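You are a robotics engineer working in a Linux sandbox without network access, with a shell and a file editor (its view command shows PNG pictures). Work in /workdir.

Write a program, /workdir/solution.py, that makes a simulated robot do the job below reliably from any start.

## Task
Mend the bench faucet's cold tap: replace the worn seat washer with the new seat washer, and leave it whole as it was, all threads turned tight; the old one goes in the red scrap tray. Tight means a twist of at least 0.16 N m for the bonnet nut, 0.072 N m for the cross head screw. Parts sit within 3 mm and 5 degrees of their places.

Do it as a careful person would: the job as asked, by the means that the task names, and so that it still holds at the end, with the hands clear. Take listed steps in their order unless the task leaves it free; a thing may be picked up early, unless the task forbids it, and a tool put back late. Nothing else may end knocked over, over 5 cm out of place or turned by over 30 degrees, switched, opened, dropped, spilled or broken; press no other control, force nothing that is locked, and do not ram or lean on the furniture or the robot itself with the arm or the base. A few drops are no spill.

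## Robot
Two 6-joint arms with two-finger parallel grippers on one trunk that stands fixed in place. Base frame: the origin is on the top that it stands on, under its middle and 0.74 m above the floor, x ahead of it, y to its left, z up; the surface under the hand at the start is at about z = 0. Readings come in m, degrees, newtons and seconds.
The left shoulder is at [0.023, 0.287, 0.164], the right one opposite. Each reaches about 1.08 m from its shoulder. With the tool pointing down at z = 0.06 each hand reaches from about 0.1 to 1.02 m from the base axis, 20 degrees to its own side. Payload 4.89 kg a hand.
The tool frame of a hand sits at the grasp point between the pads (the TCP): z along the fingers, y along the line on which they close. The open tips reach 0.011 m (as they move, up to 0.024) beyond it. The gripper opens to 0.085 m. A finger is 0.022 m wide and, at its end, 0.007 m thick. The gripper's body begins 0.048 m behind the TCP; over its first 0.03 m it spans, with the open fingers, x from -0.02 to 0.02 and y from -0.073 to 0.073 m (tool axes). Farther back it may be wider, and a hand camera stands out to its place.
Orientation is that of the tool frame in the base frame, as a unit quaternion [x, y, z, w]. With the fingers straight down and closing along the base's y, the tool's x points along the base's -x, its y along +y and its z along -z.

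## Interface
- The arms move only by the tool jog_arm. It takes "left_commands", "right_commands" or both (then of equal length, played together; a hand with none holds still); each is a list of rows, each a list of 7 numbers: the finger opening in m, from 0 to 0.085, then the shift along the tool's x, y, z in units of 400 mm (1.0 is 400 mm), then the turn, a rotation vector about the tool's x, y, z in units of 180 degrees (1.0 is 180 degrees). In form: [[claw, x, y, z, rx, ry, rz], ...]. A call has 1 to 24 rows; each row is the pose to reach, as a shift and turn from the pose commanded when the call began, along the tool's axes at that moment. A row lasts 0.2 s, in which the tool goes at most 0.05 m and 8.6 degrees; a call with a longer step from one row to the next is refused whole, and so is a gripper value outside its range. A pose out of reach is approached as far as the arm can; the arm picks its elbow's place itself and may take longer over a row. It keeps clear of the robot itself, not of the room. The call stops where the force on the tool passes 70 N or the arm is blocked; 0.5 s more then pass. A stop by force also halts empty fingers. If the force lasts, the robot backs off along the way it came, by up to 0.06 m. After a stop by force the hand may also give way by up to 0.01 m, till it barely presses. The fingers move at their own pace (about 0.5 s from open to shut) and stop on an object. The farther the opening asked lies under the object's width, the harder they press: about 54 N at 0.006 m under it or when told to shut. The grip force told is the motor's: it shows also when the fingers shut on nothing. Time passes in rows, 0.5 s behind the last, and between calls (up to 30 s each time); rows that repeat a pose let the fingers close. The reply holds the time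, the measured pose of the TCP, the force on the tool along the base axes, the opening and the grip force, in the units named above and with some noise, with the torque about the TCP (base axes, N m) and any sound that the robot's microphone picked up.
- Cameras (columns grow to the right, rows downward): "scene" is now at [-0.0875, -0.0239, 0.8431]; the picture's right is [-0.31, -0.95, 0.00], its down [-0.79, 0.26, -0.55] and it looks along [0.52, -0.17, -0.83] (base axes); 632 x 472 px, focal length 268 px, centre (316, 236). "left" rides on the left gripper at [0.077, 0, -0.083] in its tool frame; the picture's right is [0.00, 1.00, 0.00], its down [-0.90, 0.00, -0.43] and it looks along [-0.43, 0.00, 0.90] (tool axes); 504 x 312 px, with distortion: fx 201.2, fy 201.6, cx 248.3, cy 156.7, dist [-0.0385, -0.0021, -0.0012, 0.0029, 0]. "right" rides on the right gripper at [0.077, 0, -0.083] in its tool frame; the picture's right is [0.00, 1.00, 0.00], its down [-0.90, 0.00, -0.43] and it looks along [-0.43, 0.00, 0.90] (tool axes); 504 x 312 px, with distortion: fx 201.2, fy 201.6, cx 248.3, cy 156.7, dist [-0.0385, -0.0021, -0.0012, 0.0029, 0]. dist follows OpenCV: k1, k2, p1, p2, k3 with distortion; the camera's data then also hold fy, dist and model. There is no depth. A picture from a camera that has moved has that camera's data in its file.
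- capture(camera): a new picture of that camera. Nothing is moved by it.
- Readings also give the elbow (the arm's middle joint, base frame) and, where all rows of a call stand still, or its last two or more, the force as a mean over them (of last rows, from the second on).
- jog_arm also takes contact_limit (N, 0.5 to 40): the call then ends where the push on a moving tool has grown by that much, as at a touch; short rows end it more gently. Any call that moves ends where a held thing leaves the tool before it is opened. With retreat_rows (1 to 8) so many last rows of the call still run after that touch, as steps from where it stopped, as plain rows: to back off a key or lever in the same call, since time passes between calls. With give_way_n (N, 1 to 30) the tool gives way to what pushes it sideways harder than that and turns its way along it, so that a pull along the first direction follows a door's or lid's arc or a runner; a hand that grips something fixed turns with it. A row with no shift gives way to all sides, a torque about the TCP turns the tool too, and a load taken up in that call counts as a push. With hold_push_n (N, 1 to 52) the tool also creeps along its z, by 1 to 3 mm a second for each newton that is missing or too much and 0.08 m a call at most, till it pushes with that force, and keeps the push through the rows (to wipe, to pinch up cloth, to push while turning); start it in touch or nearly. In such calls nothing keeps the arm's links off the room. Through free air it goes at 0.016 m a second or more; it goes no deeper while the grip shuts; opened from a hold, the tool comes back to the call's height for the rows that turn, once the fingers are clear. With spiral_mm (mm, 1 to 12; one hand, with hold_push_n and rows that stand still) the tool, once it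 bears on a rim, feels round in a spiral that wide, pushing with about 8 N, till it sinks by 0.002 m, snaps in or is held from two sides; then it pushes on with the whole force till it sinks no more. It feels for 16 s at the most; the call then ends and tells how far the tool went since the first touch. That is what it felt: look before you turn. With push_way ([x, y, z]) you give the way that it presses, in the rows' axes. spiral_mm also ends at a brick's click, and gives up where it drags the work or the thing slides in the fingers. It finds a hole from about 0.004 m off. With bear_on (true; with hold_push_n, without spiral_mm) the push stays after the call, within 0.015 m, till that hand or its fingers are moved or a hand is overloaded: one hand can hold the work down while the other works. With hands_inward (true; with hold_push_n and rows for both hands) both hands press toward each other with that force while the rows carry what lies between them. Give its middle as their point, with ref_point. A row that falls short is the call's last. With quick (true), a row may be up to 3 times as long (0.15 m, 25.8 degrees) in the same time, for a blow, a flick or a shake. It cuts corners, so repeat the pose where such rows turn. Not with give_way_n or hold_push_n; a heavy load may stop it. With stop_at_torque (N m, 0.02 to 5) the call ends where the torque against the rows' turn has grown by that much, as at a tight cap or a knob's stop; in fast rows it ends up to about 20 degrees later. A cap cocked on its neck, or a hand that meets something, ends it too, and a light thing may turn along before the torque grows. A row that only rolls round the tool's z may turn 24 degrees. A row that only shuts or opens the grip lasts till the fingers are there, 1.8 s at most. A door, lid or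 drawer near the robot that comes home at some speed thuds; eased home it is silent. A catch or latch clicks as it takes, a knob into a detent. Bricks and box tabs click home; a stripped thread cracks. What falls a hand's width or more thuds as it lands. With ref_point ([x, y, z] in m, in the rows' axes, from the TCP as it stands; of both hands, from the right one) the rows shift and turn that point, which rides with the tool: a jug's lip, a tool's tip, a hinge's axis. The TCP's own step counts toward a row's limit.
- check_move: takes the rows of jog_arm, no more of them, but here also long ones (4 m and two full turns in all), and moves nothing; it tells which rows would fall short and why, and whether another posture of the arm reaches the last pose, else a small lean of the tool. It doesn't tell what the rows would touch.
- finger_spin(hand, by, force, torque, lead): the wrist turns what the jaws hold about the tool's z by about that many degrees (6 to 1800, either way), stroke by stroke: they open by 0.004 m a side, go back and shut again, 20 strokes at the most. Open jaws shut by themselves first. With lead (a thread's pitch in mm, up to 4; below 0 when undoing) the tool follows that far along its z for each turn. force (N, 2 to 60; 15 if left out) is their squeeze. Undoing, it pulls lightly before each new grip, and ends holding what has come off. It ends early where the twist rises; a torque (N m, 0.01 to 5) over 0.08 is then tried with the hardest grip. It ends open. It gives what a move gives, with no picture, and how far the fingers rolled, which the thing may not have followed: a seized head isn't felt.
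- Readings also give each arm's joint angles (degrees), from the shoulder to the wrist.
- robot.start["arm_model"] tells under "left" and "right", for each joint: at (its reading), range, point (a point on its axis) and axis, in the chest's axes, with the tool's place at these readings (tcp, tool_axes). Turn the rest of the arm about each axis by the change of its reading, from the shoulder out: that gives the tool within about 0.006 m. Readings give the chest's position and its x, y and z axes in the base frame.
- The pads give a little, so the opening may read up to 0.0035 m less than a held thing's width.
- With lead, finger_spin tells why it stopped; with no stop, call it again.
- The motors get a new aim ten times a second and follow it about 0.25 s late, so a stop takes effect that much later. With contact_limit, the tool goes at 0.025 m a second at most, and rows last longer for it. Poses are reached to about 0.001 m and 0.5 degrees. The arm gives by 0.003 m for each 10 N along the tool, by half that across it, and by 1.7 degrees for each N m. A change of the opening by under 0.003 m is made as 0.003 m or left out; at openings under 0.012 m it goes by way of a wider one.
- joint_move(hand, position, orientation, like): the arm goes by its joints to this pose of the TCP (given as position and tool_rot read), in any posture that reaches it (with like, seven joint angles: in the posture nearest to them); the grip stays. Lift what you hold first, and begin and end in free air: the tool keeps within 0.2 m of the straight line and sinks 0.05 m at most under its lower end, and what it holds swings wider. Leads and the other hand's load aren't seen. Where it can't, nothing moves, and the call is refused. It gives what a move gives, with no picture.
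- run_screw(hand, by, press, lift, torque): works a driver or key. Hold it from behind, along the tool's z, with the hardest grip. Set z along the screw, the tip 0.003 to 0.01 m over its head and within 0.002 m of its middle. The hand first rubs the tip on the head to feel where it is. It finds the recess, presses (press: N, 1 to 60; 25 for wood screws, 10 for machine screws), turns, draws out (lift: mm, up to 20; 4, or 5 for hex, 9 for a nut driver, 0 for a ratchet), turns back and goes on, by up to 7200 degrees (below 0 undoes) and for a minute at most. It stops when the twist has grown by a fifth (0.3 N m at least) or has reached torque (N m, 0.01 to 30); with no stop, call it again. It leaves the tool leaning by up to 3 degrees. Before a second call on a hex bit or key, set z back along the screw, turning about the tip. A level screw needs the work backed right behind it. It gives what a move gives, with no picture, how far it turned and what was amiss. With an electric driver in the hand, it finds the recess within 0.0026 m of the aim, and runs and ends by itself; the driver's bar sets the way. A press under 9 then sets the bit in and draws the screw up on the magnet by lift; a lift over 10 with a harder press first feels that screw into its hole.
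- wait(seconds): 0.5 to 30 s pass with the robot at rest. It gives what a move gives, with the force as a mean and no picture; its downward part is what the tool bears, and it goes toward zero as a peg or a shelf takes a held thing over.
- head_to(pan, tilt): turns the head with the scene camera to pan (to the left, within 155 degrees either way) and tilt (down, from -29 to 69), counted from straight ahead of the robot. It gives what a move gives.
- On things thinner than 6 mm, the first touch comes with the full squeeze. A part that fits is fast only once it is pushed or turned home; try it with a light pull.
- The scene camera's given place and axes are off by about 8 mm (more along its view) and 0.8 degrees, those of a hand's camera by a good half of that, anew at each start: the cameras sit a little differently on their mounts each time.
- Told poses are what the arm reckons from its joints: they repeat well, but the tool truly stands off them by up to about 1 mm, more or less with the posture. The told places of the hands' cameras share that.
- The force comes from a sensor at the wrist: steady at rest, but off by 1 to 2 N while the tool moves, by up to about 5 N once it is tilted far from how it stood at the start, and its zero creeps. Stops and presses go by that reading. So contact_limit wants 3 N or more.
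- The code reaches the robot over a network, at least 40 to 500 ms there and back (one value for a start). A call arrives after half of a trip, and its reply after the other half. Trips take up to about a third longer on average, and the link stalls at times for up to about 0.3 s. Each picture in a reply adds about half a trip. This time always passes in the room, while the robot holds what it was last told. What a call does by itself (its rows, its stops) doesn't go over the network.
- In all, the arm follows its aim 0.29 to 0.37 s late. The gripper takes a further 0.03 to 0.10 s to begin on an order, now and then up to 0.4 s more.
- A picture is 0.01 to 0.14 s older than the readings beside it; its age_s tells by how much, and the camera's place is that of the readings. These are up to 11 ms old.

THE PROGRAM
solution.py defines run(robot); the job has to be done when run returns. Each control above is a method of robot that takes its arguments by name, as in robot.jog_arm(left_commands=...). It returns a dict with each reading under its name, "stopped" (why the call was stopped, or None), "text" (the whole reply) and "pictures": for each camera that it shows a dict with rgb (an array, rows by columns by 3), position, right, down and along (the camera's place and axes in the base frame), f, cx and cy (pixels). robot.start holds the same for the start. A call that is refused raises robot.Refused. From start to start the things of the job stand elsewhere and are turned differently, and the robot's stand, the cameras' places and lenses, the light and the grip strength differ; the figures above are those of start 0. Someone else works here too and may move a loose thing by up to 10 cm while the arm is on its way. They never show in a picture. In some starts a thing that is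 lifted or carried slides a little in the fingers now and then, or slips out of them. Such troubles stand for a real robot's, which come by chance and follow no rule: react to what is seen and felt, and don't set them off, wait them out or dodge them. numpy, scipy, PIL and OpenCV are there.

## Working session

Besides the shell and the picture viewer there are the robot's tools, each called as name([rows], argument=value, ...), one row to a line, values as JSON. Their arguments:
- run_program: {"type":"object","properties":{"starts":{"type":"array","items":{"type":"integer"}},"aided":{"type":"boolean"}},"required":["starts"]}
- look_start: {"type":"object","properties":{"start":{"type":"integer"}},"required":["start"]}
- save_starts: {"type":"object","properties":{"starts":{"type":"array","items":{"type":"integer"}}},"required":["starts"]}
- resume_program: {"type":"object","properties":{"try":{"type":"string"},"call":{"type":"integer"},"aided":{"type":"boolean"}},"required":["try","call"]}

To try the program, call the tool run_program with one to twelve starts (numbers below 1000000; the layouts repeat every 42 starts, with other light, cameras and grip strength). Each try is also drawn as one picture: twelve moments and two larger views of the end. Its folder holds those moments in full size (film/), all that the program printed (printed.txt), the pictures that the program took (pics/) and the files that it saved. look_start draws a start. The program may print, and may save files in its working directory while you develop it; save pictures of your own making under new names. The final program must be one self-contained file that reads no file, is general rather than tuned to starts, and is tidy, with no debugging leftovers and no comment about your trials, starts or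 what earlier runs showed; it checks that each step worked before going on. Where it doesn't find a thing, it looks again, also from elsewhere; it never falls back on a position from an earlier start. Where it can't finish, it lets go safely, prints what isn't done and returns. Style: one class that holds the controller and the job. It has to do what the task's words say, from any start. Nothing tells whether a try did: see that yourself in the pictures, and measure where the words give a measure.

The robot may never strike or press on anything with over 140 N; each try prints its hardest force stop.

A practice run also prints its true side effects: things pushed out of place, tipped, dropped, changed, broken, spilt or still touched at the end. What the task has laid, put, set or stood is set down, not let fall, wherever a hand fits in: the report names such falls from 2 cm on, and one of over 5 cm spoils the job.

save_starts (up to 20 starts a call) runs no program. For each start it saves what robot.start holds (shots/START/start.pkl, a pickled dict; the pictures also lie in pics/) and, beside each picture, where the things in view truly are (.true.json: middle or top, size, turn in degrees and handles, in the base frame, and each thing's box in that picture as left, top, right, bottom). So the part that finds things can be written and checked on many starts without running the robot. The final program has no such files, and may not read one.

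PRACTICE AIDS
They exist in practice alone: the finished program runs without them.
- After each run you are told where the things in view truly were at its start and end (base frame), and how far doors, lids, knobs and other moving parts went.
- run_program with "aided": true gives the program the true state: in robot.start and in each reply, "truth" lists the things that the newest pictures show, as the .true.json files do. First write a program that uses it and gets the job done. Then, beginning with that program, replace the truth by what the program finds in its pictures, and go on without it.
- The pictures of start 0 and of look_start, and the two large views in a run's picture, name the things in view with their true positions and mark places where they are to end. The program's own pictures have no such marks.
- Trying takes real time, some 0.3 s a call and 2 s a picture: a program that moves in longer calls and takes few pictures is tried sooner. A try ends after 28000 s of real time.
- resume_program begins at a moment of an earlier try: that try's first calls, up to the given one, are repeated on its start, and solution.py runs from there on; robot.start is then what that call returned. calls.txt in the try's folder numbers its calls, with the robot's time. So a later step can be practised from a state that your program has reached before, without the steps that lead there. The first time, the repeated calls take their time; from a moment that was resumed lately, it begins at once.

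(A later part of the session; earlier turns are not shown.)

run_program(starts=[73,75,76,77,78,79,80,81,82,83,84,85], aided=false)

```text
start 73: the program ran to its end; ended at 1338 s after 669 calls; force stops 0; side effects: none; picture: runs/051_start73/film.png
truly, at the start (base frame, m): bench faucet middle [0.261, 0.064, 0.077], turned -130.0 degrees; fluted cold handle middle [0.251, 0.006, 0.116], turned -130.0 degrees; blue button cap middle [0.251, 0.006, 0.144], turned -130.0 degrees; scrap top [0.288, -0.216, 0.004], turned -112.0 degrees; faucet leaflet middle [0.566, 0.067, 0.133], turned -86.0 degrees; short cross screwdriver middle [0.352, 0.401, 0.086], turned -91.0 degrees
truly, at the end (base frame, m): bench faucet middle [0.261, 0.064, 0.077], turned -130.0 degrees; fluted cold handle middle [0.251, 0.006, 0.116], turned -128.0 degrees; blue button cap middle [0.251, 0.006, 0.144], turned -130.0 degrees; worn seat washer middle [0.287, -0.217, 0.01], turned -64.0 degrees; scrap top [0.288, -0.216, 0.004], turned -112.0 degrees; short cross screwdriver middle [0.353, 0.403, 0.086], turned -92.0 degrees; faucet leaflet middle [0.566, 0.067, 0.133], turned -86.0 degrees; faucet parts board middle [0.291, 0.423, 0.03], turned -91.0 degrees
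The cold tap has its new washer and is whole again.

start 75: the program ran to its end; ended at 1182 s after 696 calls; force stops 0; side effects: none; picture: runs/051_start75/film.png
truly, at the start (base frame, m): bench faucet middle [0.305, 0.141, 0.077], turned -89.0 degrees; fluted cold handle middle [0.335, 0.091, 0.116], turned -89.0 degrees; blue button cap middle [0.335, 0.091, 0.144], turned -89.0 degrees; scrap top [0.312, -0.186, 0.004], turned -86.0 degrees; short cross screwdriver middle [0.422, 0.479, 0.086], turned -92.0 degrees; faucet leaflet middle [0.626, 0.116, 0.133], turned -89.0 degrees; red scrap tray middle [0.312, -0.186, 0.011], turned -86.0 degrees; faucet parts board middle [0.361, 0.501, 0.03], turned -92.0 degrees
truly, at the end (base frame, m): bench faucet middle [0.304, 0.142, 0.077], turned -89.0 degrees; fluted cold handle middle [0.335, 0.092, 0.116], turned -86.0 degrees; blue button cap middle [0.335, 0.092, 0.144], turned -89.0 degrees; bonnet nut middle [0.335, 0.091, 0.099], turned 89.0 degrees; worn seat washer middle [0.313, -0.186, 0.01], turned -73.0 degrees; scrap top [0.313, -0.186, 0.004], turned -86.0 degrees; short cross screwdriver middle [0.423, 0.478, 0.086], turned -92.0 degrees; faucet leaflet middle [0.626, 0.116, 0.133], turned -89.0 degrees
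   !! 362 stopped in row 10 (left hand): the held thing left the tool; the commanded pose is now the measured one
The cold tap has its new washer and is whole again.

start 76: the program ran to its end; ended at 1082 s after 629 calls; force stops 0; side effects: none; picture: runs/051_start76/film.png
truly, at the start (base frame, m): bench faucet middle [0.272, -0.058, 0.077], turned -50.0 degrees; fluted cold handle middle [0.327, -0.079, 0.116], turned -50.0 degrees; blue button cap middle [0.327, -0.079, 0.144], turned -50.0 degrees; scrap top [0.336, -0.368, 0.004], turned -66.0 degrees; faucet leaflet middle [0.625, -0.06, 0.133], turned -90.0 degrees; short cross screwdriver middle [0.407, 0.28, 0.086], turned -81.0 degrees
truly, at the end (base frame, m): bench faucet middle [0.272, -0.058, 0.077], turned -50.0 degrees; fluted cold handle middle [0.327, -0.078, 0.116], turned -50.0 degrees; blue button cap middle [0.328, -0.079, 0.144], turned -50.0 degrees; worn seat washer middle [0.337, -0.37, 0.01], turned 34.0 degrees; scrap top [0.336, -0.368, 0.004], turned -66.0 degrees; short cross screwdriver middle [0.408, 0.278, 0.086], turned -80.0 degrees; faucet parts board middle [0.344, 0.288, 0.03], turned -81.0 degrees; red shop towel middle [0.323, -0.624, 0.018], its own corners [[0.279, -0.615, 0.001], [0.243, -0.682, 0.015], [0.361, -0.773, 0.003], [0.341, -0.497, 0.001]], 33% lying open
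The cold tap has its new washer and is whole again.

start 77: the program ran to its end; ended at 1322 s after 635 calls; force stops 0; side effects: none; picture: runs/051_start77/film.png
truly, at the start (base frame, m): bench faucet middle [0.265, 0.13, 0.077], turned -65.0 degrees; fluted cold handle middle [0.313, 0.096, 0.116], turned -65.0 degrees; blue button cap middle [0.313, 0.096, 0.144], turned -65.0 degrees; scrap top [0.303, -0.165, 0.004], turned -76.0 degrees; short cross screwdriver middle [0.419, 0.478, 0.086], turned -95.0 degrees; faucet leaflet middle [0.625, 0.14, 0.133], turned -90.0 degrees; red scrap tray middle [0.303, -0.165, 0.011], turned -76.0 degrees
truly, at the end (base frame, m): bench faucet middle [0.265, 0.13, 0.077], turned -65.0 degrees; fluted cold handle middle [0.313, 0.096, 0.116], turned -63.0 degrees; blue button cap middle [0.313, 0.095, 0.144], turned -66.0 degrees; worn seat washer middle [0.304, -0.166, 0.01], turned -54.0 degrees; scrap top [0.303, -0.165, 0.004], turned -76.0 degrees; short cross screwdriver middle [0.419, 0.478, 0.086], turned -94.0 degrees; faucet leaflet middle [0.625, 0.14, 0.133], turned -90.0 degrees
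The cold tap has its new washer and is whole again.

start 78: the program ran to its end; ended at 1353 s after 612 calls; force stops 0; side effects: none; picture: runs/051_start78/film.png
truly, at the start (base frame, m): bench faucet middle [0.291, 0.151, 0.077], turned -63.0 degrees; new seat washer middle [0.236, 0.359, 0.015], turned 26.0 degrees; fluted cold handle middle [0.34, 0.119, 0.116], turned -63.0 degrees; blue button cap middle [0.34, 0.119, 0.144], turned -63.0 degrees; scrap top [0.317, -0.157, 0.004], turned -121.0 degrees; short cross screwdriver middle [0.415, 0.443, 0.086], turned -92.0 degrees; faucet parts board middle [0.354, 0.464, 0.03], turned -92.0 degrees; red scrap tray middle [0.317, -0.157, 0.011], turned -121.0 degrees; faucet leaflet middle [0.623, 0.128, 0.133], turned -90.0 degrees
truly, at the end (base frame, m): bench faucet middle [0.291, 0.151, 0.077], turned -63.0 degrees; fluted cold handle middle [0.34, 0.119, 0.116], turned -61.0 degrees; blue button cap middle [0.34, 0.119, 0.144], turned -63.0 degrees; bonnet nut middle [0.34, 0.119, 0.099], turned 95.0 degrees; scrap top [0.317, -0.157, 0.004], turned -121.0 degrees; short cross screwdriver middle [0.415, 0.443, 0.086], turned -92.0 degrees; faucet leaflet middle [0.623, 0.128, 0.133], turned -90.0 degrees; faucet parts board middle [0.354, 0.464, 0.03], turned -92.0 degrees
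The cold tap has its new washer and is whole again.

start 79: the program ran to its end; ended at 1352 s after 735 calls; force stops 0; side effects: none; picture: runs/051_start79/film.png
truly, at the start (base frame, m): bench faucet middle [0.377, -0.075, 0.077], turned -95.0 degrees; new seat washer middle [0.198, 0.277, 0.015], turned -108.0 degrees; fluted cold handle middle [0.401, -0.128, 0.116], turned -95.0 degrees; blue button cap middle [0.401, -0.128, 0.144], turned -95.0 degrees; scrap top [0.294, -0.309, 0.004], turned -55.0 degrees; faucet leaflet middle [0.622, -0.044, 0.133], turned -91.0 degrees; short cross screwdriver middle [0.341, 0.22, 0.086], turned -96.0 degrees
truly, at the end (base frame, m): bench faucet middle [0.377, -0.075, 0.077], turned -95.0 degrees; new seat washer middle [0.401, -0.128, 0.096], turned -19.0 degrees; fluted cold handle middle [0.401, -0.128, 0.116], turned -93.0 degrees; blue button cap middle [0.401, -0.128, 0.144], turned -95.0 degrees; worn seat washer middle [0.308, -0.299, 0.01], turned 177.0 degrees; scrap top [0.294, -0.309, 0.004], turned -55.0 degrees; red scrap tray middle [0.294, -0.309, 0.011], turned -55.0 degrees
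   !! 80 stopped in row 6 (right hand): the held thing left the tool; the commanded pose is now the measured one
   !! 461 stopped in row 5 (right hand): the held thing left the tool; the commanded pose is now the measured one
The cold tap has its new washer and is whole again.

start 80: the program ran to its end; ended at 1028 s after 611 calls; force stops 0; side effects: none; picture: runs/051_start80/film.png
truly, at the start (base frame, m): bench faucet middle [0.27, -0.017, 0.077], turned -86.0 degrees; fluted cold handle middle [0.302, -0.066, 0.116], turned -86.0 degrees; blue button cap middle [0.302, -0.066, 0.144], turned -86.0 degrees; scrap top [0.281, -0.254, 0.004], turned -105.0 degrees; faucet leaflet middle [0.575, -0.01, 0.133], turned -90.0 degrees; short cross screwdriver middle [0.361, 0.29, 0.086], turned -90.0 degrees
truly, at the end (base frame, m): bench faucet middle [0.27, -0.017, 0.077], turned -87.0 degrees; fluted cold handle middle [0.302, -0.066, 0.116], turned -83.0 degrees; blue button cap middle [0.302, -0.066, 0.144], turned -86.0 degrees; worn seat washer middle [0.286, -0.235, 0.01], turned -80.0 degrees; scrap top [0.281, -0.254, 0.004], turned -105.0 degrees; short cross screwdriver middle [0.359, 0.29, 0.086], turned -90.0 degrees; faucet parts board middle [0.299, 0.308, 0.03], turned -90.0 degrees; red shop towel middle [0.273, -0.574, 0.018], its own corners [[0.229, -0.565, 0.001], [0.193, -0.632, 0.015], [0.311, -0.723, 0.003], [0.291, -0.447, 0.001]], 33% lying open
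The cold tap has its new washer and is whole again.

start 81: the program ran to its end; ended at 1241 s after 664 calls; force stops 0; side effects: none; picture: runs/051_start81/film.png
truly, at the start (base frame, m): bench faucet middle [0.355, 0.151, 0.077], turned -65.0 degrees; fluted cold handle middle [0.403, 0.117, 0.116], turned -65.0 degrees; blue button cap middle [0.403, 0.117, 0.144], turned -65.0 degrees; scrap top [0.297, -0.121, 0.004], turned -77.0 degrees; short cross screwdriver middle [0.371, 0.442, 0.086], turned -84.0 degrees; faucet leaflet middle [0.623, 0.097, 0.133], turned -91.0 degrees; red scrap tray middle [0.297, -0.121, 0.011], turned -77.0 degrees; faucet parts board middle [0.308, 0.455, 0.03], turned -84.0 degrees
truly, at the end (base frame, m): bench faucet middle [0.355, 0.151, 0.077], turned -65.0 degrees; fluted cold handle middle [0.402, 0.117, 0.116], turned -59.0 degrees; blue button cap middle [0.402, 0.117, 0.144], turned -66.0 degrees; worn seat washer middle [0.298, -0.121, 0.01], turned -53.0 degrees; scrap top [0.297, -0.121, 0.004], turned -77.0 degrees; short cross screwdriver middle [0.372, 0.44, 0.086], turned -84.0 degrees; faucet parts board middle [0.309, 0.454, 0.03], turned -84.0 degrees; faucet leaflet middle [0.623, 0.097, 0.133], turned -91.0 degrees
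The cold tap has its new washer and is whole again.

start 82: the program ran to its end; ended at 1168 s after 635 calls; force stops 0; side effects: none; picture: runs/051_start82/film.png
truly, at the start (base frame, m): bench faucet middle [0.243, 0.011, 0.077], turned -79.0 degrees; fluted cold handle middle [0.281, -0.033, 0.116], turned -79.0 degrees; blue button cap middle [0.281, -0.033, 0.144], turned -79.0 degrees; scrap top [0.299, -0.283, 0.004], turned -104.0 degrees; faucet leaflet middle [0.623, 0.012, 0.133], turned -88.0 degrees; short cross screwdriver middle [0.377, 0.343, 0.086], turned -84.0 degrees
truly, at the end (base frame, m): bench faucet middle [0.243, 0.011, 0.077], turned -79.0 degrees; fluted cold handle middle [0.281, -0.033, 0.116], turned -78.0 degrees; blue button cap middle [0.281, -0.033, 0.144], turned -78.0 degrees; bonnet nut middle [0.281, -0.033, 0.099], turned 76.0 degrees; worn seat washer middle [0.32, -0.267, 0.01], turned -59.0 degrees; scrap top [0.299, -0.283, 0.004], turned -104.0 degrees; short cross screwdriver middle [0.375, 0.343, 0.086], turned -84.0 degrees; faucet parts board middle [0.312, 0.356, 0.03], turned -84.0 degrees; red shop towel middle [0.323, -0.524, 0.018], its own corners [[0.279, -0.515, 0.001], [0.243, -0.582, 0.015], [0.361, -0.673, 0.003], [0.341, -0.397, 0.001]], 33% lying open
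The cold tap has its new washer and is whole again.

start 83: the program ran to its end; ended at 1340 s after 653 calls; force stops 0; side effects: none; picture: runs/051_start83/film.png
truly, at the start (base frame, m): bench faucet middle [0.241, -0.141, 0.077], turned -120.0 degrees; fluted cold handle middle [0.241, -0.2, 0.116], turned -120.0 degrees; blue button cap middle [0.241, -0.2, 0.144], turned -120.0 degrees; scrap top [0.318, -0.473, 0.004], turned -104.0 degrees; red scrap tray middle [0.318, -0.473, 0.011], turned -104.0 degrees; short cross screwdriver middle [0.384, 0.158, 0.086], turned -98.0 degrees; faucet leaflet middle [0.617, -0.17, 0.133], turned -94.0 degrees; red shop towel middle [0.323, -0.724, 0.018], its own corners [[0.279, -0.715, 0.001], [0.244, -0.782, 0.015], [0.362, -0.872, 0.003], [0.341, -0.597, 0.001]], 33% lying open
truly, at the end (base frame, m): bench faucet middle [0.241, -0.141, 0.077], turned -120.0 degrees; new seat washer middle [0.241, -0.2, 0.096], turned 63.0 degrees; fluted cold handle middle [0.241, -0.199, 0.116], turned -117.0 degrees; blue button cap middle [0.241, -0.199, 0.144], turned -120.0 degrees; worn seat washer middle [0.319, -0.472, 0.01], turned 139.0 degrees; scrap top [0.318, -0.473, 0.004], turned -104.0 degrees; faucet leaflet middle [0.617, -0.17, 0.133], turned -94.0 degrees
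The cold tap has its new washer and is whole again.

start 84: the program ran to its end; ended at 1291 s after 744 calls; force stops 0; side effects: none; picture: runs/051_start84/film.png
truly, at the start (base frame, m): bench faucet middle [0.255, 0.044, 0.077], turned -82.0 degrees; fluted cold handle middle [0.291, -0.002, 0.116], turned -82.0 degrees; blue button cap middle [0.291, -0.002, 0.144], turned -82.0 degrees; scrap top [0.316, -0.243, 0.004], turned -65.0 degrees; short cross screwdriver middle [0.389, 0.34, 0.086], turned -87.0 degrees; faucet leaflet middle [0.616, -0.011, 0.133], turned -86.0 degrees; red scrap tray middle [0.316, -0.243, 0.011], turned -65.0 degrees
truly, at the end (base frame, m): bench faucet middle [0.255, 0.044, 0.077], turned -82.0 degrees; fluted cold handle middle [0.291, -0.002, 0.116], turned -81.0 degrees; blue button cap middle [0.291, -0.002, 0.144], turned -81.0 degrees; worn seat washer middle [0.316, -0.242, 0.01], turned -58.0 degrees; scrap top [0.316, -0.243, 0.004], turned -65.0 degrees; short cross screwdriver middle [0.389, 0.337, 0.086], turned -87.0 degrees; faucet parts board middle [0.326, 0.354, 0.03], turned -88.0 degrees; red shop towel middle [0.323, -0.524, 0.018], its own corners [[0.279, -0.515, 0.001], [0.243, -0.582, 0.015], [0.361, -0.673, 0.003], [0.341, -0.397, 0.001]], 33% lying open
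The cold tap has its new washer and is whole again.

start 85: the program ran to its end; ended at 1085 s after 610 calls; force stops 0; side effects: none; picture: runs/051_start85/film.png
truly, at the start (base frame, m): bench faucet middle [0.37, -0.067, 0.077], turned -77.0 degrees; new seat washer middle [0.237, 0.138, 0.015], turned -81.0 degrees; fluted cold handle middle [0.409, -0.11, 0.116], turned -77.0 degrees; blue button cap middle [0.409, -0.11, 0.144], turned -77.0 degrees; scrap top [0.302, -0.315, 0.004], turned -117.0 degrees; short cross screwdriver middle [0.4, 0.22, 0.086], turned -86.0 degrees; faucet leaflet middle [0.617, -0.076, 0.133], turned -90.0 degrees; faucet parts board middle [0.337, 0.235, 0.03], turned -86.0 degrees; red scrap tray middle [0.302, -0.315, 0.011], turned -117.0 degrees
truly, at the end (base frame, m): bench faucet middle [0.369, -0.067, 0.077], turned -77.0 degrees; new seat washer middle [0.409, -0.11, 0.096], turned 42.0 degrees; fluted cold handle middle [0.409, -0.11, 0.116], turned -75.0 degrees; blue button cap middle [0.409, -0.11, 0.144], turned -75.0 degrees; worn seat washer middle [0.303, -0.314, 0.01], turned 173.0 degrees; scrap top [0.302, -0.315, 0.004], turned -117.0 degrees; red scrap tray middle [0.302, -0.315, 0.011], turned -117.0 degrees
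The cold tap has its new washer and is whole again.
```

```bash
cd /workdir && cp core.py old/core_051.py && for d in runs/051_start*; do echo "== $d"; grep -E "wring" $d/x_log.txt | awk '{k=($0 ~ /refit_nut/)?"nut":"screw"; for(i=1;i<=NF;i++) if($i=="Tz") t=$(i+1); if(t>m[k]) m[k]=t} END{printf "max twist nut %s screw %s\n", m["nut"], m["screw"]}'; grep -E "press_home [a-z]" $d/x_log.txt | grep "~" | tr '\n' ';' | sed 's/   ~press_home//g'; echo; echo "undo strokes $(grep -c 'roll<screw_stroke<screw_strokes<undo' $d/x_log.txt) drive strokes $(grep -c 'roll<screw_stroke<screw_strokes<drive' $d/x_log.txt)"; grep -E "!!|thud" $d/x_log.txt | cut -c1-170; tail -3 $d/printed.txt | cut -c1-200; done
```

```text
== runs/051_start73
max twist nut 0.55 screw 0.21
 new washer True -2.7; cartridge True -1.6; bonnet nut True -0.2; handle True -1.1; blue cap True -1.6;
undo strokes 10 drive strokes 9
The cold tap has its new washer and is whole again.
== runs/051_start75
max twist nut 0.69 screw 0.15
 new washer True -2.3; cartridge True -2.3; bonnet nut True 0.2; handle True -0.7; blue cap True -1.8;
undo strokes 10 drive strokes 9
362  623.8 l   306.5    91.0  212.3  -70.0   0.2 F  -0.2   0.0   0.5 Tz -0.02 g  6.3  0N move<travel<hover_over_tap<lower_onto_tap<put_on_tap<refit thud STOP
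   !! 362 stopped in row 10 (left hand): the held thing left the tool; the commanded pose is now the measured one
   !! 362 stopped in row 10 (left hand): the held thing left the tool; the commanded pose is now the measured one
The cold tap has its new washer and is whole again.
== runs/051_start76
max twist nut 0.63 screw 0.16
 new washer True -2.6; cartridge True -1.7; bonnet nut True 0.5; handle True -0.4; blue cap True -0.8;
undo strokes 9 drive strokes 9
The cold tap has its new washer and is whole again.
== runs/051_start77
max twist nut 0.77 screw 0.19
 new washer True -3.4; cartridge True -1.9; bonnet nut True -0.2; handle True -0.4; blue cap True -1.4;
undo strokes 11 drive strokes 9
The cold tap has its new washer and is whole again.
== runs/051_start78
max twist nut 0.64 screw 0.24
 new washer True -2.1; cartridge True -1.5; bonnet nut True 0.1; handle True -0.2; blue cap True -1.1;
undo strokes 10 drive strokes 9
The cold tap has its new washer and is whole again.
== runs/051_start79
max twist nut 0.50 screw 0.19
 new washer True -1.9; cartridge True -1.4; bonnet nut True 0.2; handle True -1.2; blue cap True -1.6;
undo strokes 10 drive strokes 9
 80  121.2 r   263.6   229.0  212.9   39.9  -0.5 F  -0.4  -0.4  -0.1 Tz  0.01 g  7.3  0N move<travel<set_down<shift_loose<take_loose<lay_ready thud STOP
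   !! 80 stopped in row 6 (right hand): the held thing left the tool; the commanded pose is now the measured one
461  843.2 r   190.1  -149.8  217.3  114.5   0.0 F  -1.0   0.7   0.2 Tz -0.01 g  0.0 36N move<travel<hover_over_tap<lower_onto_tap<put_on_tap<refit_n thud STOP
   !! 461 stopped in row 5 (right hand): the held thing left the tool; the commanded pose is now the measured one
   !! 80 stopped in row 6 (right hand): the held thing left the tool; the commanded pose is now the measured one
   !! 461 stopped in row 5 (right hand): the held thing left the tool; the commanded pose is now the measured one
The cold tap has its new washer and is whole again.
== runs/051_start80
max twist nut 0.74 screw 0.17
 new washer True -2.8; cartridge True -2.1; bonnet nut True -0.0; handle True -0.3; blue cap True -1.7;
undo strokes 9 drive strokes 9
The cold tap has its new washer and is whole again.
== runs/051_start81
max twist nut 0.90 screw 0.18
 new washer True -3.0; cartridge True -2.2; bonnet nut True 0.1; handle True -0.2; blue cap True -1.6;
undo strokes 10 drive strokes 9
The cold tap has its new washer and is whole again.
== runs/051_start82
max twist nut 0.88 screw 0.20
 new washer True -2.6; cartridge True -1.2; bonnet nut True 0.3; handle True -1.2; blue cap True -1.5;
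undo strokes 10 drive strokes 16
The cold tap has its new washer and is whole again.
== runs/051_start83
max twist nut 1.03 screw 0.21
 new washer True -2.8; cartridge True -2.6; bonnet nut True -0.8; handle True -1.2; blue cap True -2.1;
undo strokes 10 drive strokes 17
The cold tap has its new washer and is whole again.
== runs/051_start84
max twist nut 0.40 screw 0.26
 new washer True -2.3; cartridge True -1.3; bonnet nut True 0.5; handle True -0.4; blue cap True -1.5;
undo strokes 10 drive strokes 10
The cold tap has its new washer and is whole again.
== runs/051_start85
max twist nut 0.54 screw 0.23
 new washer True -2.6; cartridge True -1.7; bonnet nut True 0.1; handle True -0.6; blue cap True -1.9;
undo strokes 10 drive strokes 9
The cold tap has its new washer and is whole again.
```

View /workdir/runs/051_start79/film.png

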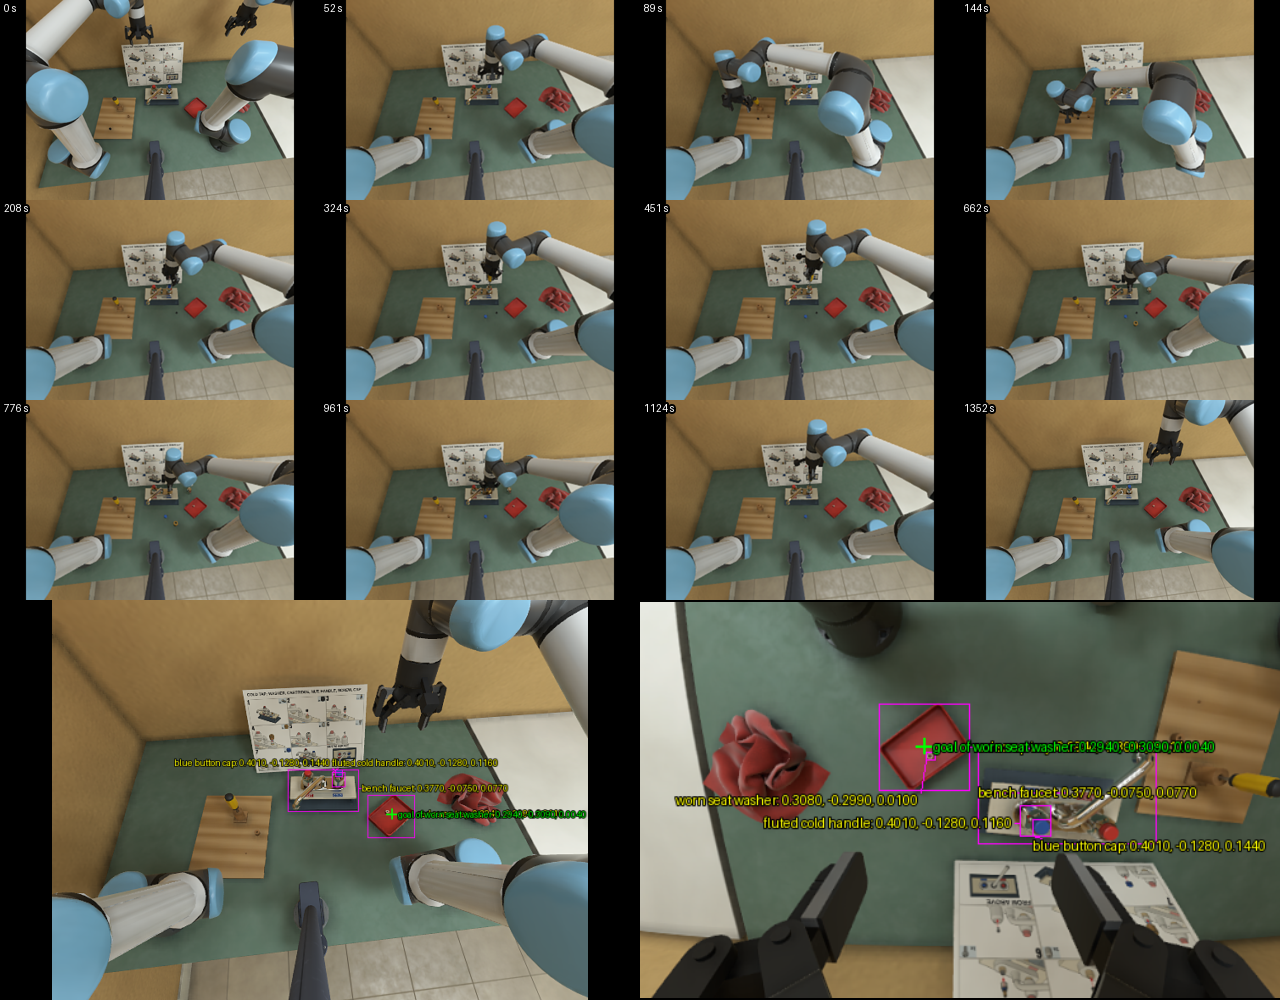

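```bash
cd /workdir && for s in 83 81 84 82; do echo "== $s"; grep -E "refit_nut" runs/051_start$s/x_log.txt | grep -E "roll<refit_nut|wring|relax|[0-9]N refit_nut" | tail -16 | cut -c1-150; done; echo; for s in 77 81 79; do grep -E "press_home<refit " runs/051_start$s/x_log.txt | head -8 | cut -c1-150; done
```

```text
== 83
431  873.5 r   241.0  -200.3  121.0  -64.5   0.1 F   0.0   4.8   2.8 Tz  0.01 g 27.9 53N roll<refit_nut  
432  874.9 r   241.1  -200.3  121.0  -64.3   0.1 F   0.5   0.9   0.2 Tz -0.01 g 27.9 53N relax<refit_nut  
437  885.2 r   241.1  -200.1  121.0  175.6  -0.1 F  -0.5  -0.1   3.2 Tz  0.01 g 27.9 53N refit_nut  
438  888.8 r   240.8  -200.2  119.9  -64.7   0.1 F  -0.8  -0.1   2.9 Tz  0.05 g 27.9 53N roll<refit_nut  
439  890.2 r   240.8  -200.3  119.9  -64.5   0.1 F   0.2  -0.1   0.1 Tz  0.00 g 27.9 53N relax<refit_nut  
444  900.5 r   240.8  -200.2  119.9  175.5  -0.5 F  -0.5  -0.4   3.3 Tz  0.01 g 27.9 53N refit_nut  
445  904.1 r   240.9  -200.4  119.0  -64.8  -0.2 F   2.8   0.4   2.8 Tz  0.05 g 27.9 54N roll<refit_nut  
446  905.4 r   240.9  -200.4  119.0  -64.9  -0.2 F   0.5   0.6   0.7 Tz  0.00 g 27.9 53N relax<refit_nut  
451  915.8 r   240.8  -200.3  119.4  175.3   0.1 F  -0.9  -0.5   3.1 Tz  0.02 g 27.9 53N refit_nut  
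452  918.0 r   240.8  -200.4  118.6   60.3   0.1 F  -0.5   0.5   0.1 Tz -0.27 g 27.9 53N roll<refit_nut  STOP
453  919.6 r   240.8  -200.4  118.7   59.7   0.1 F   0.1  -0.3   0.2 Tz  0.32 g 27.9 53N roll<wring<refit_nut  
454  921.1 r   240.8  -200.4  118.6   57.7   0.1 F   0.3  -0.6   0.0 Tz  0.31 g 27.9 53N roll<wring<refit_nut  
455  922.7 r   240.8  -200.4  118.6   55.8   0.1 F   0.2  -0.1   0.3 Tz  0.32 g 27.9 53N roll<wring<refit_nut  
456  924.3 r   240.8  -200.4  118.6   53.7   0.1 F   0.3  -0.8   0.5 Tz  0.34 g 27.9 53N roll<wring<refit_nut  
457  925.9 r   240.9  -200.2  118.6   53.0   0.1 F   0.9  -0.9   0.2 Tz  1.03 g 28.5 53N roll<wring<refit_nut  
458  927.3 r   240.8  -200.3  118.6   53.7   0.2 F   0.1  -0.2   0.3 Tz -0.15 g 27.9 53N relax<refit_nut  
== 81
454  831.7 l   401.9   116.5  122.0 -111.8   0.2 F   0.6   0.9  -0.3 Tz -0.03 g 28.1 39N relax<refit_nut  
459  841.4 l   402.1   116.6  121.9  128.0  -0.1 F   0.1   1.0   2.7 Tz  0.00 g 28.1 39N refit_nut  
460  844.8 l   402.0   116.7  120.8 -111.9  -0.1 F  -0.3   1.6   2.4 Tz  0.02 g 28.1 39N roll<refit_nut  
461  846.0 l   402.0   116.7  120.8 -111.9  -0.1 F   0.7   0.9  -0.3 Tz -0.01 g 28.1 39N relax<refit_nut  
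466  855.7 l   401.9   116.5  120.8  128.0  -0.3 F   0.0   0.8   2.7 Tz  0.01 g 28.1 39N refit_nut  
467  859.2 l   402.2   116.6  119.8 -112.2  -0.2 F  -0.3   1.3   2.6 Tz  0.03 g 28.1 39N roll<refit_nut  
468  860.5 l   402.2   116.6  119.8 -112.0  -0.3 F   0.5   0.7  -0.1 Tz -0.03 g 28.1 38N relax<refit_nut  
473  870.2 l   402.2   116.5  119.8  127.9  -0.1 F  -0.2   1.1   2.1 Tz  0.00 g 28.1 38N refit_nut  
474  873.6 l   402.3   116.6  118.8 -112.2  -0.0 F   0.1   0.6   2.5 Tz  0.05 g 28.1 39N roll<refit_nut  
475  874.9 l   402.3   116.6  118.8 -112.2   0.1 F   0.6   0.2  -0.1 Tz -0.01 g 28.1 39N relax<refit_nut  
480  884.6 l   402.3   116.4  118.8  128.0  -0.1 F  -0.1   1.0   2.2 Tz  0.03 g 28.1 38N refit_nut  
481  886.7 l   401.8   116.6  118.2    8.8  -0.1 F  -0.4   0.6   0.5 Tz -0.29 g 28.1 30N roll<refit_nut  STOP
482  888.1 l   401.8   116.6  118.2    8.9  -0.1 F   0.1   0.9  -0.4 Tz  0.31 g 28.1 38N roll<wring<refit_nut  
483  889.6 l   401.7   116.6  118.2    6.9  -0.1 F   0.2   0.5  -0.1 Tz  0.28 g 28.1 38N roll<wring<refit_nut  
484  891.1 l   401.8   116.6  118.3    5.8  -0.1 F   0.7   0.3   0.0 Tz  0.90 g 28.1 38N roll<wring<refit_nut  
485  892.3 l   401.8   116.6  118.3    6.7  -0.1 F   0.5   0.7   0.1 Tz -0.32 g 28.1 38N relax<refit_nut  
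== 84
531  900.9 l   291.3    -1.6  122.3 -132.4  -0.2 F  -0.3  -3.7  -0.3 Tz  0.04 g 28.2 46N relax<refit_nut  
536  909.9 l   290.7    -2.0  122.1  108.1   0.1 F  -0.8   0.4   2.4 Tz  0.03 g 28.2 46N refit_nut  
537  913.2 l   290.7    -2.1  121.2 -132.4  -0.0 F  -1.1  -3.2   2.3 Tz  0.05 g 28.2 46N roll<refit_nut  
538  914.4 l   290.7    -2.1  121.2 -132.4  -0.0 F  -0.4  -3.8  -0.1 Tz  0.04 g 28.2 46N relax<refit_nut  
543  923.8 l   290.6    -1.9  121.8  108.0  -0.1 F  -0.5   0.4   2.8 Tz  0.02 g 28.2 46N refit_nut  
544  927.1 l   290.4    -2.3  120.9 -132.1  -0.2 F  -2.3  -1.9   4.8 Tz  0.06 g 28.2 46N roll<refit_nut  
545  928.2 l   290.4    -2.3  120.9 -132.1  -0.2 F  -1.0  -3.2  -0.4 Tz  0.04 g 28.2 46N relax<refit_nut  
550  937.3 l   290.5    -1.6  120.8  107.8  -0.2 F   0.0   0.8   2.3 Tz  0.03 g 28.2 46N refit_nut  
551  940.6 l   290.3    -2.5  120.0 -132.2  -0.3 F  -0.5  -2.6   2.6 Tz  0.03 g 28.2 46N roll<refit_nut  
552  941.7 l   290.3    -2.5  120.0 -132.0  -0.3 F   0.6   0.1   0.0 Tz -0.03 g 28.2 46N relax<refit_nut  
557  950.8 l   290.6    -1.8  120.4  108.0  -0.1 F  -0.2   0.7   2.7 Tz  0.01 g 28.2 46N refit_nut  
558  952.8 l   291.9    -2.2  119.6   -9.8  -0.2 F   2.1   0.0  -0.4 Tz -0.24 g 28.2 46N roll<refit_nut  STOP
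559  954.1 l   291.9    -2.2  119.6  -10.2  -0.2 F   4.8  -2.0  -0.2 Tz  0.32 g 28.2 46N roll<wring<refit_nut  
560  955.5 l   291.9    -2.2  119.6  -11.9  -0.3 F   4.0  -2.1  -0.4 Tz  0.32 g 28.2 46N roll<wring<refit_nut  
561  956.8 l   291.9    -2.2  119.6  -13.9  -0.4 F   4.6  -2.0  -0.4 Tz  0.40 g 28.2 46N roll<wring<refit_nut  
562  957.9 l   291.9    -2.3  119.6  -13.3  -0.3 F   4.5  -0.2  -0.3 Tz -0.28 g 28.2 45N relax<refit_nut  
== 82
413  747.3 l   280.3   -33.5  122.1 -136.0   0.1 F   0.4  -0.5   1.8 Tz -0.03 g 28.1 47N relax<refit_nut  
418  756.6 l   280.7   -33.4  122.1  104.3   0.0 F  -0.7   0.3   3.2 Tz -0.01 g 28.1 47N refit_nut  
419  760.4 l   281.0   -32.9  120.9 -135.8   0.0 F   0.0   0.2   3.6 Tz  0.01 g 28.1 48N roll<refit_nut  
420  761.6 l   281.0   -32.9  120.9 -135.8   0.0 F   1.5  -0.7   0.2 Tz -0.04 g 28.1 48N relax<refit_nut  
425  770.9 l   280.7   -33.1  120.8  104.2  -0.1 F  -0.9   0.6   3.2 Tz  0.01 g 28.1 48N refit_nut  
426  774.3 l   280.7   -32.9  119.9 -136.0   0.0 F   0.0  -0.3   2.9 Tz -0.03 g 28.1 47N roll<refit_nut  
427  775.5 l   280.7   -32.9  119.9 -136.0   0.0 F  -0.8   0.4   2.6 Tz -0.03 g 28.1 47N relax<refit_nut  
432  784.8 l   280.6   -32.8  119.9  104.0  -0.1 F  -0.4   0.6   3.4 Tz -0.01 g 28.1 48N refit_nut  
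433  788.2 l   280.9   -33.1  119.0 -136.2  -0.1 F  -0.3   0.1   4.5 Tz  0.02 g 28.1 48N roll<refit_nut  
434  789.4 l   280.8   -33.0  119.0 -136.1   0.0 F   1.1  -1.2   0.6 Tz -0.01 g 28.1 48N relax<refit_nut  
439  798.8 l   280.8   -33.3  119.5  103.6   0.2 F  -0.8   0.5   3.4 Tz  0.02 g 28.1 48N refit_nut  
440  800.8 l   280.4   -32.8  118.5  -17.9   0.1 F  -3.3  -0.1   1.6 Tz -0.18 g 28.1 47N roll<refit_nut  STOP
441  802.2 l   280.1   -32.8  118.5  -15.3   0.1 F  -0.7  -0.5   0.4 Tz  0.28 g 28.1 48N roll<wring<refit_nut  
442  803.6 l   280.1   -32.8  118.5  -17.4   0.1 F  -0.6  -0.1   0.6 Tz  0.24 g 28.1 48N roll<wring<refit_nut  
443  805.0 l   280.2   -32.8  118.5  -18.4   0.1 F  -0.2  -0.2   0.4 Tz  0.88 g 28.1 48N roll<wring<refit_nut  
444  806.2 l   280.2   -32.9  118.5  -14.9   0.1 F  -0.1   0.5   0.6 Tz -0.31 g 28.1 48N relax<refit_nut  

367  777.6 l   312.8    95.5  117.5  -65.8   0.2 F  -0.1  -0.2   0.0 Tz  0.01 g 29.2  0N set_fingers<open_for<press_home<refit  
368  779.3 l   312.7    95.5  138.6  -65.8   0.2 F  -0.1   0.1   0.4 Tz  0.00 g 29.2  0N move<press_home<refit  
369  781.4 l   312.7    95.5  138.5  -65.8   0.2 F  -0.1   0.0   0.5 Tz  0.00 g  0.0 34N set_fingers<press_home<refit  
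370  782.8 l   312.7    95.5  138.5  -65.8   0.2 F  -0.1   0.0   0.4 Tz  0.00 g  0.0 34N move<settle<touch_down<press_home<refit  
371  785.0 l   312.6    95.7  124.6  -65.3   0.0 F   0.5  -0.5   2.2 Tz  0.01 g  0.0 37N feel<touch_down<press_home<refit  STOP
372  787.3 l   312.5    95.8  123.0  -65.3  -0.0 F  -4.9   3.6  23.6 Tz  0.01 g  0.0 37N press_home<refit  
373  789.1 l   312.4    95.7  124.0  -65.3   0.0 F  -0.9   0.4   7.7 Tz  0.00 g  0.0 37N bear<press_home<refit  
374  790.5 l   312.2    95.8  132.9  -65.3   0.1 F  -0.6   0.0   0.0 Tz -0.01 g  0.0 34N move<rise<press_home<refit  
361  677.3 l   402.4   116.6  116.6  -65.5  -0.2 F   0.3   0.7  -0.6 Tz  0.01 g 28.7  0N set_fingers<open_for<press_home<refit  
362  678.8 l   402.0   116.8  138.9  -65.5  -0.2 F  -0.1   0.4  -0.3 Tz -0.04 g 28.7  0N move<press_home<refit  
363  680.7 l   402.0   116.8  138.9  -65.5  -0.2 F   0.2   0.5  -0.5 Tz -0.03 g  0.0 32N set_fingers<press_home<refit  
364  682.0 l   402.0   116.8  138.9  -65.5  -0.2 F   0.3   0.2  -0.1 Tz -0.03 g  0.0 31N move<settle<touch_down<press_home<refit  
365  683.9 l   402.4   116.8  124.6  -65.5  -0.1 F  -0.2   0.9   1.4 Tz -0.01 g  0.0 32N feel<touch_down<press_home<refit  STOP
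366  685.9 l   402.2   116.7  123.1  -65.5  -0.1 F  -5.6   3.6  21.1 Tz  0.02 g  0.0 29N press_home<refit  
367  687.6 l   402.2   116.8  123.8  -65.5  -0.1 F  -2.0   1.7   6.9 Tz  0.01 g  0.0 29N bear<press_home<refit  
368  688.8 l   402.0   116.8  133.3  -65.5  -0.1 F   0.1   0.9  -0.9 Tz  0.01 g  0.0 32N move<rise<press_home<refit  
416  767.3 r   401.0  -128.2  116.5   84.7   0.2 F  -0.8   0.1   0.9 Tz  0.01 g 28.9  0N set_fingers<open_for<press_home<refit  
417  768.8 r   400.6  -128.4  138.5   84.7   0.2 F  -0.5   0.4   0.5 Tz -0.01 g 28.9  0N move<press_home<refit  
418  770.7 r   400.5  -128.4  138.5   84.7   0.2 F  -0.7   0.9   0.6 Tz -0.01 g  0.0 36N set_fingers<press_home<refit  
419  772.0 r   400.6  -128.4  138.5   84.7   0.2 F  -0.7   0.4   0.8 Tz -0.01 g  0.0 36N move<settle<touch_down<press_home<refit  
420  773.9 r   400.6  -128.3  124.5   84.7   0.2 F  -0.8   0.6   1.9 Tz  0.04 g  0.0 36N feel<touch_down<press_home<refit  STOP
421  776.0 r   400.5  -128.4  123.3   84.7   0.2 F  -6.7  -2.5  22.1 Tz  0.02 g  0.0 36N press_home<refit  
422  777.7 r   400.1  -128.4  124.3   84.7   0.2 F  -2.5  -0.4   7.2 Tz  0.03 g  0.0 36N bear<press_home<refit  
423  779.1 r   400.4  -128.6  134.4   84.7   0.2 F  -0.8   0.2   0.5 Tz  0.01 g  0.0 37N move<rise<press_home<refit  
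```

```bash
cd /workdir && for s in 83 75; do echo "== $s"; grep -E "drive_screw" runs/051_start$s/x_log.txt | grep -E "N roll<screw_stroke<|wring|relax|bear|feel<" | cut -c1-150; done; grep -il crack runs/*/x_log.txt | head
```

```text
== 83
509 1021.1 r   234.6  -213.5  247.3  175.6  -0.0 F  -0.1  -0.3   1.8 Tz  0.02 g 26.0 53N feel<touch_down<gauge_tip<screw_strokes<drive_screw<tighten_ 
515 1032.6 r   245.1  -196.7  249.3   40.7  -0.2 F  -0.3  -0.1   3.1 Tz  0.02 g 26.0 53N roll<screw_stroke<screw_strokes<drive_screw<tighten_screw  
516 1036.4 r   240.4  -205.6  248.9  -94.5  -0.2 F  -0.7  -1.6   3.0 Tz  0.03 g 26.0 53N roll<screw_stroke<screw_strokes<drive_screw<tighten_screw  
523 1052.7 r   233.7  -213.1  247.1  175.5   0.0 F  -0.2  -0.2   1.4 Tz  0.03 g 26.0 52N feel<touch_down<gauge_tip<screw_strokes<drive_screw<tighten_ 
527 1061.7 r   245.4  -196.3  248.7   40.7  -0.1 F  -1.5  -0.1   6.1 Tz  0.02 g 26.0 53N roll<screw_stroke<screw_strokes<drive_screw<tighten_screw  
528 1065.7 r   241.2  -205.9  248.3  -94.2  -0.0 F  -1.5   0.0   5.4 Tz  0.03 g 26.0 53N roll<screw_stroke<screw_strokes<drive_screw<tighten_screw  
536 1083.3 r   233.8  -213.8  247.4  175.8   0.1 F  -0.1   0.1   1.1 Tz  0.03 g 26.0 53N feel<touch_down<gauge_tip<screw_strokes<drive_screw<tighten_ 
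540 1092.2 r   245.2  -196.1  247.9   40.7  -0.0 F  -0.5  -0.6   5.6 Tz  0.03 g 26.0 53N roll<screw_stroke<screw_strokes<drive_screw<tighten_screw  
541 1096.2 r   241.5  -205.6  247.8  -94.3  -0.1 F  -0.8  -1.8   5.6 Tz  0.04 g 26.0 53N roll<screw_stroke<screw_strokes<drive_screw<tighten_screw  
546 1109.7 r   234.4  -213.9  247.3  175.6  -0.1 F  -0.5  -0.4   1.5 Tz  0.03 g 26.0 52N feel<touch_down<gauge_tip<screw_strokes<drive_screw<tighten_ 
550 1118.9 r   245.2  -196.1  247.5   40.9  -0.1 F  -0.8   0.4   5.8 Tz  0.03 g 26.0 53N roll<screw_stroke<screw_strokes<drive_screw<tighten_screw  
551 1122.8 r   241.0  -205.4  247.3  -94.1  -0.3 F  -1.0  -1.0   5.3 Tz  0.03 g 26.0 53N roll<screw_stroke<screw_strokes<drive_screw<tighten_screw  
559 1140.6 r   233.6  -213.7  247.1  175.5   0.1 F   0.4  -0.4   1.1 Tz  0.02 g 26.0 53N feel<touch_down<gauge_tip<screw_strokes<drive_screw<tighten_ 
563 1149.5 r   245.4  -196.1  246.8   40.7   0.1 F  -1.2  -0.3   5.8 Tz  0.03 g 26.0 53N roll<screw_stroke<screw_strokes<drive_screw<tighten_screw  
564 1153.5 r   241.4  -205.7  246.8  -94.0  -0.2 F  -0.5  -0.9   5.3 Tz  0.04 g 26.0 52N roll<screw_stroke<screw_strokes<drive_screw<tighten_screw  
569 1167.0 r   233.9  -213.4  247.2  175.8   0.0 F  -0.2  -0.4   1.6 Tz  0.03 g 26.0 53N feel<touch_down<gauge_tip<screw_strokes<drive_screw<tighten_ 
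573 1175.9 r   246.3  -196.3  246.0   40.6   0.3 F  -1.1  -0.5   6.2 Tz  0.03 g 26.0 53N roll<screw_stroke<screw_strokes<drive_screw<tighten_screw  
574 1179.9 r   241.3  -206.0  245.8  -94.3   0.1 F  -1.0  -0.7   5.7 Tz  0.04 g 26.0 53N roll<screw_stroke<screw_strokes<drive_screw<tighten_screw  
579 1193.3 r   234.7  -213.6  247.2  175.6  -0.2 F  -0.4  -0.4   1.5 Tz  0.03 g 26.0 53N feel<touch_down<gauge_tip<screw_strokes<drive_screw<tighten_ 
583 1202.2 r   245.1  -196.2  245.6   40.7   0.0 F  -1.4  -0.6   5.3 Tz  0.03 g 26.0 53N roll<screw_stroke<screw_strokes<drive_screw<tighten_screw  
584 1206.2 r   240.5  -205.6  245.3  -94.2  -0.1 F   0.0  -0.7   5.9 Tz  0.03 g 26.0 53N roll<screw_stroke<screw_strokes<drive_screw<tighten_screw  
589 1219.6 r   233.8  -213.6  247.2  175.5  -0.1 F   0.1  -0.2   1.0 Tz  0.02 g 26.0 53N feel<touch_down<gauge_tip<screw_strokes<drive_screw<tighten_ 
593 1228.5 r   245.2  -195.9  245.1   40.7   0.1 F  -1.1  -0.3   5.2 Tz  0.02 g 26.0 53N roll<screw_stroke<screw_strokes<drive_screw<tighten_screw  
594 1232.5 r   241.3  -205.5  244.6  -94.2  -0.2 F  -1.1  -0.9   5.8 Tz  0.03 g 26.0 53N roll<screw_stroke<screw_strokes<drive_screw<tighten_screw  
599 1245.9 r   234.5  -213.3  246.9  175.6   0.1 F  -0.3  -0.4   0.9 Tz  0.03 g 26.0 53N feel<touch_down<gauge_tip<screw_strokes<drive_screw<tighten_ 
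606 1257.3 r   238.7  -194.9  244.7  114.7  -0.1 F   0.1  -0.4   0.1 Tz  0.02 g 26.0 53N roll<screw_stroke<screw_strokes<drive_screw<tighten_screw  ST
607 1258.9 r   238.9  -194.8  244.7  114.9   0.0 F  -0.7  -0.6   7.6 Tz  0.02 g 26.0 52N bear<drive_screw<tighten_screw  
608 1260.6 r   239.8  -194.3  244.6  103.2  -0.0 F  -1.5  -0.2   7.9 Tz  0.12 g 26.0 54N roll<wring<drive_screw<tighten_screw  
609 1262.4 r   241.2  -194.2  244.4   91.5   0.1 F  -1.0  -0.5   7.7 Tz  0.16 g 26.0 52N roll<wring<drive_screw<tighten_screw  
610 1264.2 r   242.6  -194.4  244.6   79.6   0.2 F  -1.3  -0.4   7.8 Tz  0.21 g 26.0 53N roll<wring<drive_screw<tighten_screw  
611 1265.8 r   242.3  -194.4  244.6   79.7   0.2 F  -0.4   0.2   0.0 Tz  0.04 g 26.0 53N relax<drive_screw<tighten_screw  
== 75
574  950.7 l   320.5    87.4  252.1  120.9   0.1 F  -0.5  -0.6   1.3 Tz  0.00 g 26.1 40N feel<touch_down<gauge_tip<screw_strokes<drive_screw<tighten_ 
578  959.7 l   331.1    89.5  253.8 -149.1  -0.1 F  -1.0  -1.7   4.6 Tz -0.01 g 26.1 40N roll<screw_stroke<screw_strokes<drive_screw<tighten_screw  
585  972.5 l   320.2    87.8  252.3  121.2  -0.1 F  -0.4  -0.4   0.9 Tz -0.01 g 26.1 40N feel<touch_down<gauge_tip<screw_strokes<drive_screw<tighten_ 
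590  982.4 l   330.9    89.2  253.4 -149.0  -0.1 F  -1.2   0.9   7.0 Tz  0.00 g 26.1 40N roll<screw_stroke<screw_strokes<drive_screw<tighten_screw  
594  992.1 l   320.7    88.0  252.3  121.0   0.0 F  -0.4   0.0   1.2 Tz -0.02 g 26.1 40N feel<touch_down<gauge_tip<screw_strokes<drive_screw<tighten_ 
598 1001.1 l   330.9    89.1  252.8 -148.9   0.0 F  -1.0  -0.3   6.1 Tz -0.01 g 26.1 40N roll<screw_stroke<screw_strokes<drive_screw<tighten_screw  
603 1012.0 l   320.9    88.5  252.3  121.1   0.1 F  -0.7  -0.2   1.7 Tz -0.01 g 26.1 40N feel<touch_down<gauge_tip<screw_strokes<drive_screw<tighten_ 
609 1023.3 l   331.0    88.7  251.9 -148.9  -0.0 F  -0.8  -0.4   5.8 Tz  0.00 g 26.1 39N roll<screw_stroke<screw_strokes<drive_screw<tighten_screw  
613 1033.0 l   320.6    87.6  252.4  120.7  -0.3 F  -0.6  -0.5   1.6 Tz  0.00 g 26.1 40N feel<touch_down<gauge_tip<screw_strokes<drive_screw<tighten_ 
617 1042.0 l   331.0    89.3  251.5 -148.7   0.1 F  -2.2  -0.6   8.6 Tz -0.01 g 26.1 40N roll<screw_stroke<screw_strokes<drive_screw<tighten_screw  
622 1052.5 l   320.8    87.2  252.3  121.3  -0.1 F  -0.4  -0.7   1.6 Tz -0.01 g 26.1 40N feel<touch_down<gauge_tip<screw_strokes<drive_screw<tighten_ 
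626 1061.2 l   331.1    89.6  250.8 -149.1  -0.1 F  -1.3   0.3   8.5 Tz  0.00 g 26.1 40N roll<screw_stroke<screw_strokes<drive_screw<tighten_screw  
630 1070.7 l   320.9    87.5  252.0  121.1   0.1 F  -0.2  -0.5   1.3 Tz -0.01 g 26.1 40N feel<touch_down<gauge_tip<screw_strokes<drive_screw<tighten_ 
634 1079.6 l   331.4    89.8  250.4 -148.9  -0.3 F  -1.1  -0.7   8.5 Tz  0.00 g 26.1 40N roll<screw_stroke<screw_strokes<drive_screw<tighten_screw  
638 1088.9 l   320.9    87.9  252.1  120.7   0.2 F  -0.3  -0.6   1.1 Tz -0.01 g 26.1 40N feel<touch_down<gauge_tip<screw_strokes<drive_screw<tighten_ 
644 1099.7 l   331.4    89.2  249.5 -148.8  -0.2 F  -0.9  -0.8   5.9 Tz -0.01 g 26.1 40N roll<screw_stroke<screw_strokes<drive_screw<tighten_screw  
648 1109.3 l   320.7    87.5  252.0  120.9  -0.2 F  -0.2  -0.6   1.5 Tz -0.01 g 26.1 40N feel<touch_down<gauge_tip<screw_strokes<drive_screw<tighten_ 
652 1115.0 l   336.0    95.1  249.5   70.9   0.1 F  -0.8  -0.6   1.4 Tz -0.03 g 26.1 40N roll<screw_stroke<screw_strokes<drive_screw<tighten_screw  ST
653 1116.2 l   336.1    95.1  249.5   70.9   0.1 F  -1.7  -0.1   8.5 Tz -0.02 g 26.1 40N bear<drive_screw<tighten_screw  
654 1117.5 l   336.8    94.9  249.4   59.0   0.1 F  -0.9   0.1   8.4 Tz  0.09 g 26.1 40N roll<wring<drive_screw<tighten_screw  
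655 1118.8 l   337.4    94.2  249.5   47.4   0.1 F  -1.1   0.1   8.1 Tz  0.15 g 26.1 40N roll<wring<drive_screw<tighten_screw  
656 1120.1 l   337.5    94.3  249.5   47.2   0.2 F  -0.2  -0.5   1.1 Tz  0.03 g 26.1 40N relax<drive_screw<tighten_screw  
```

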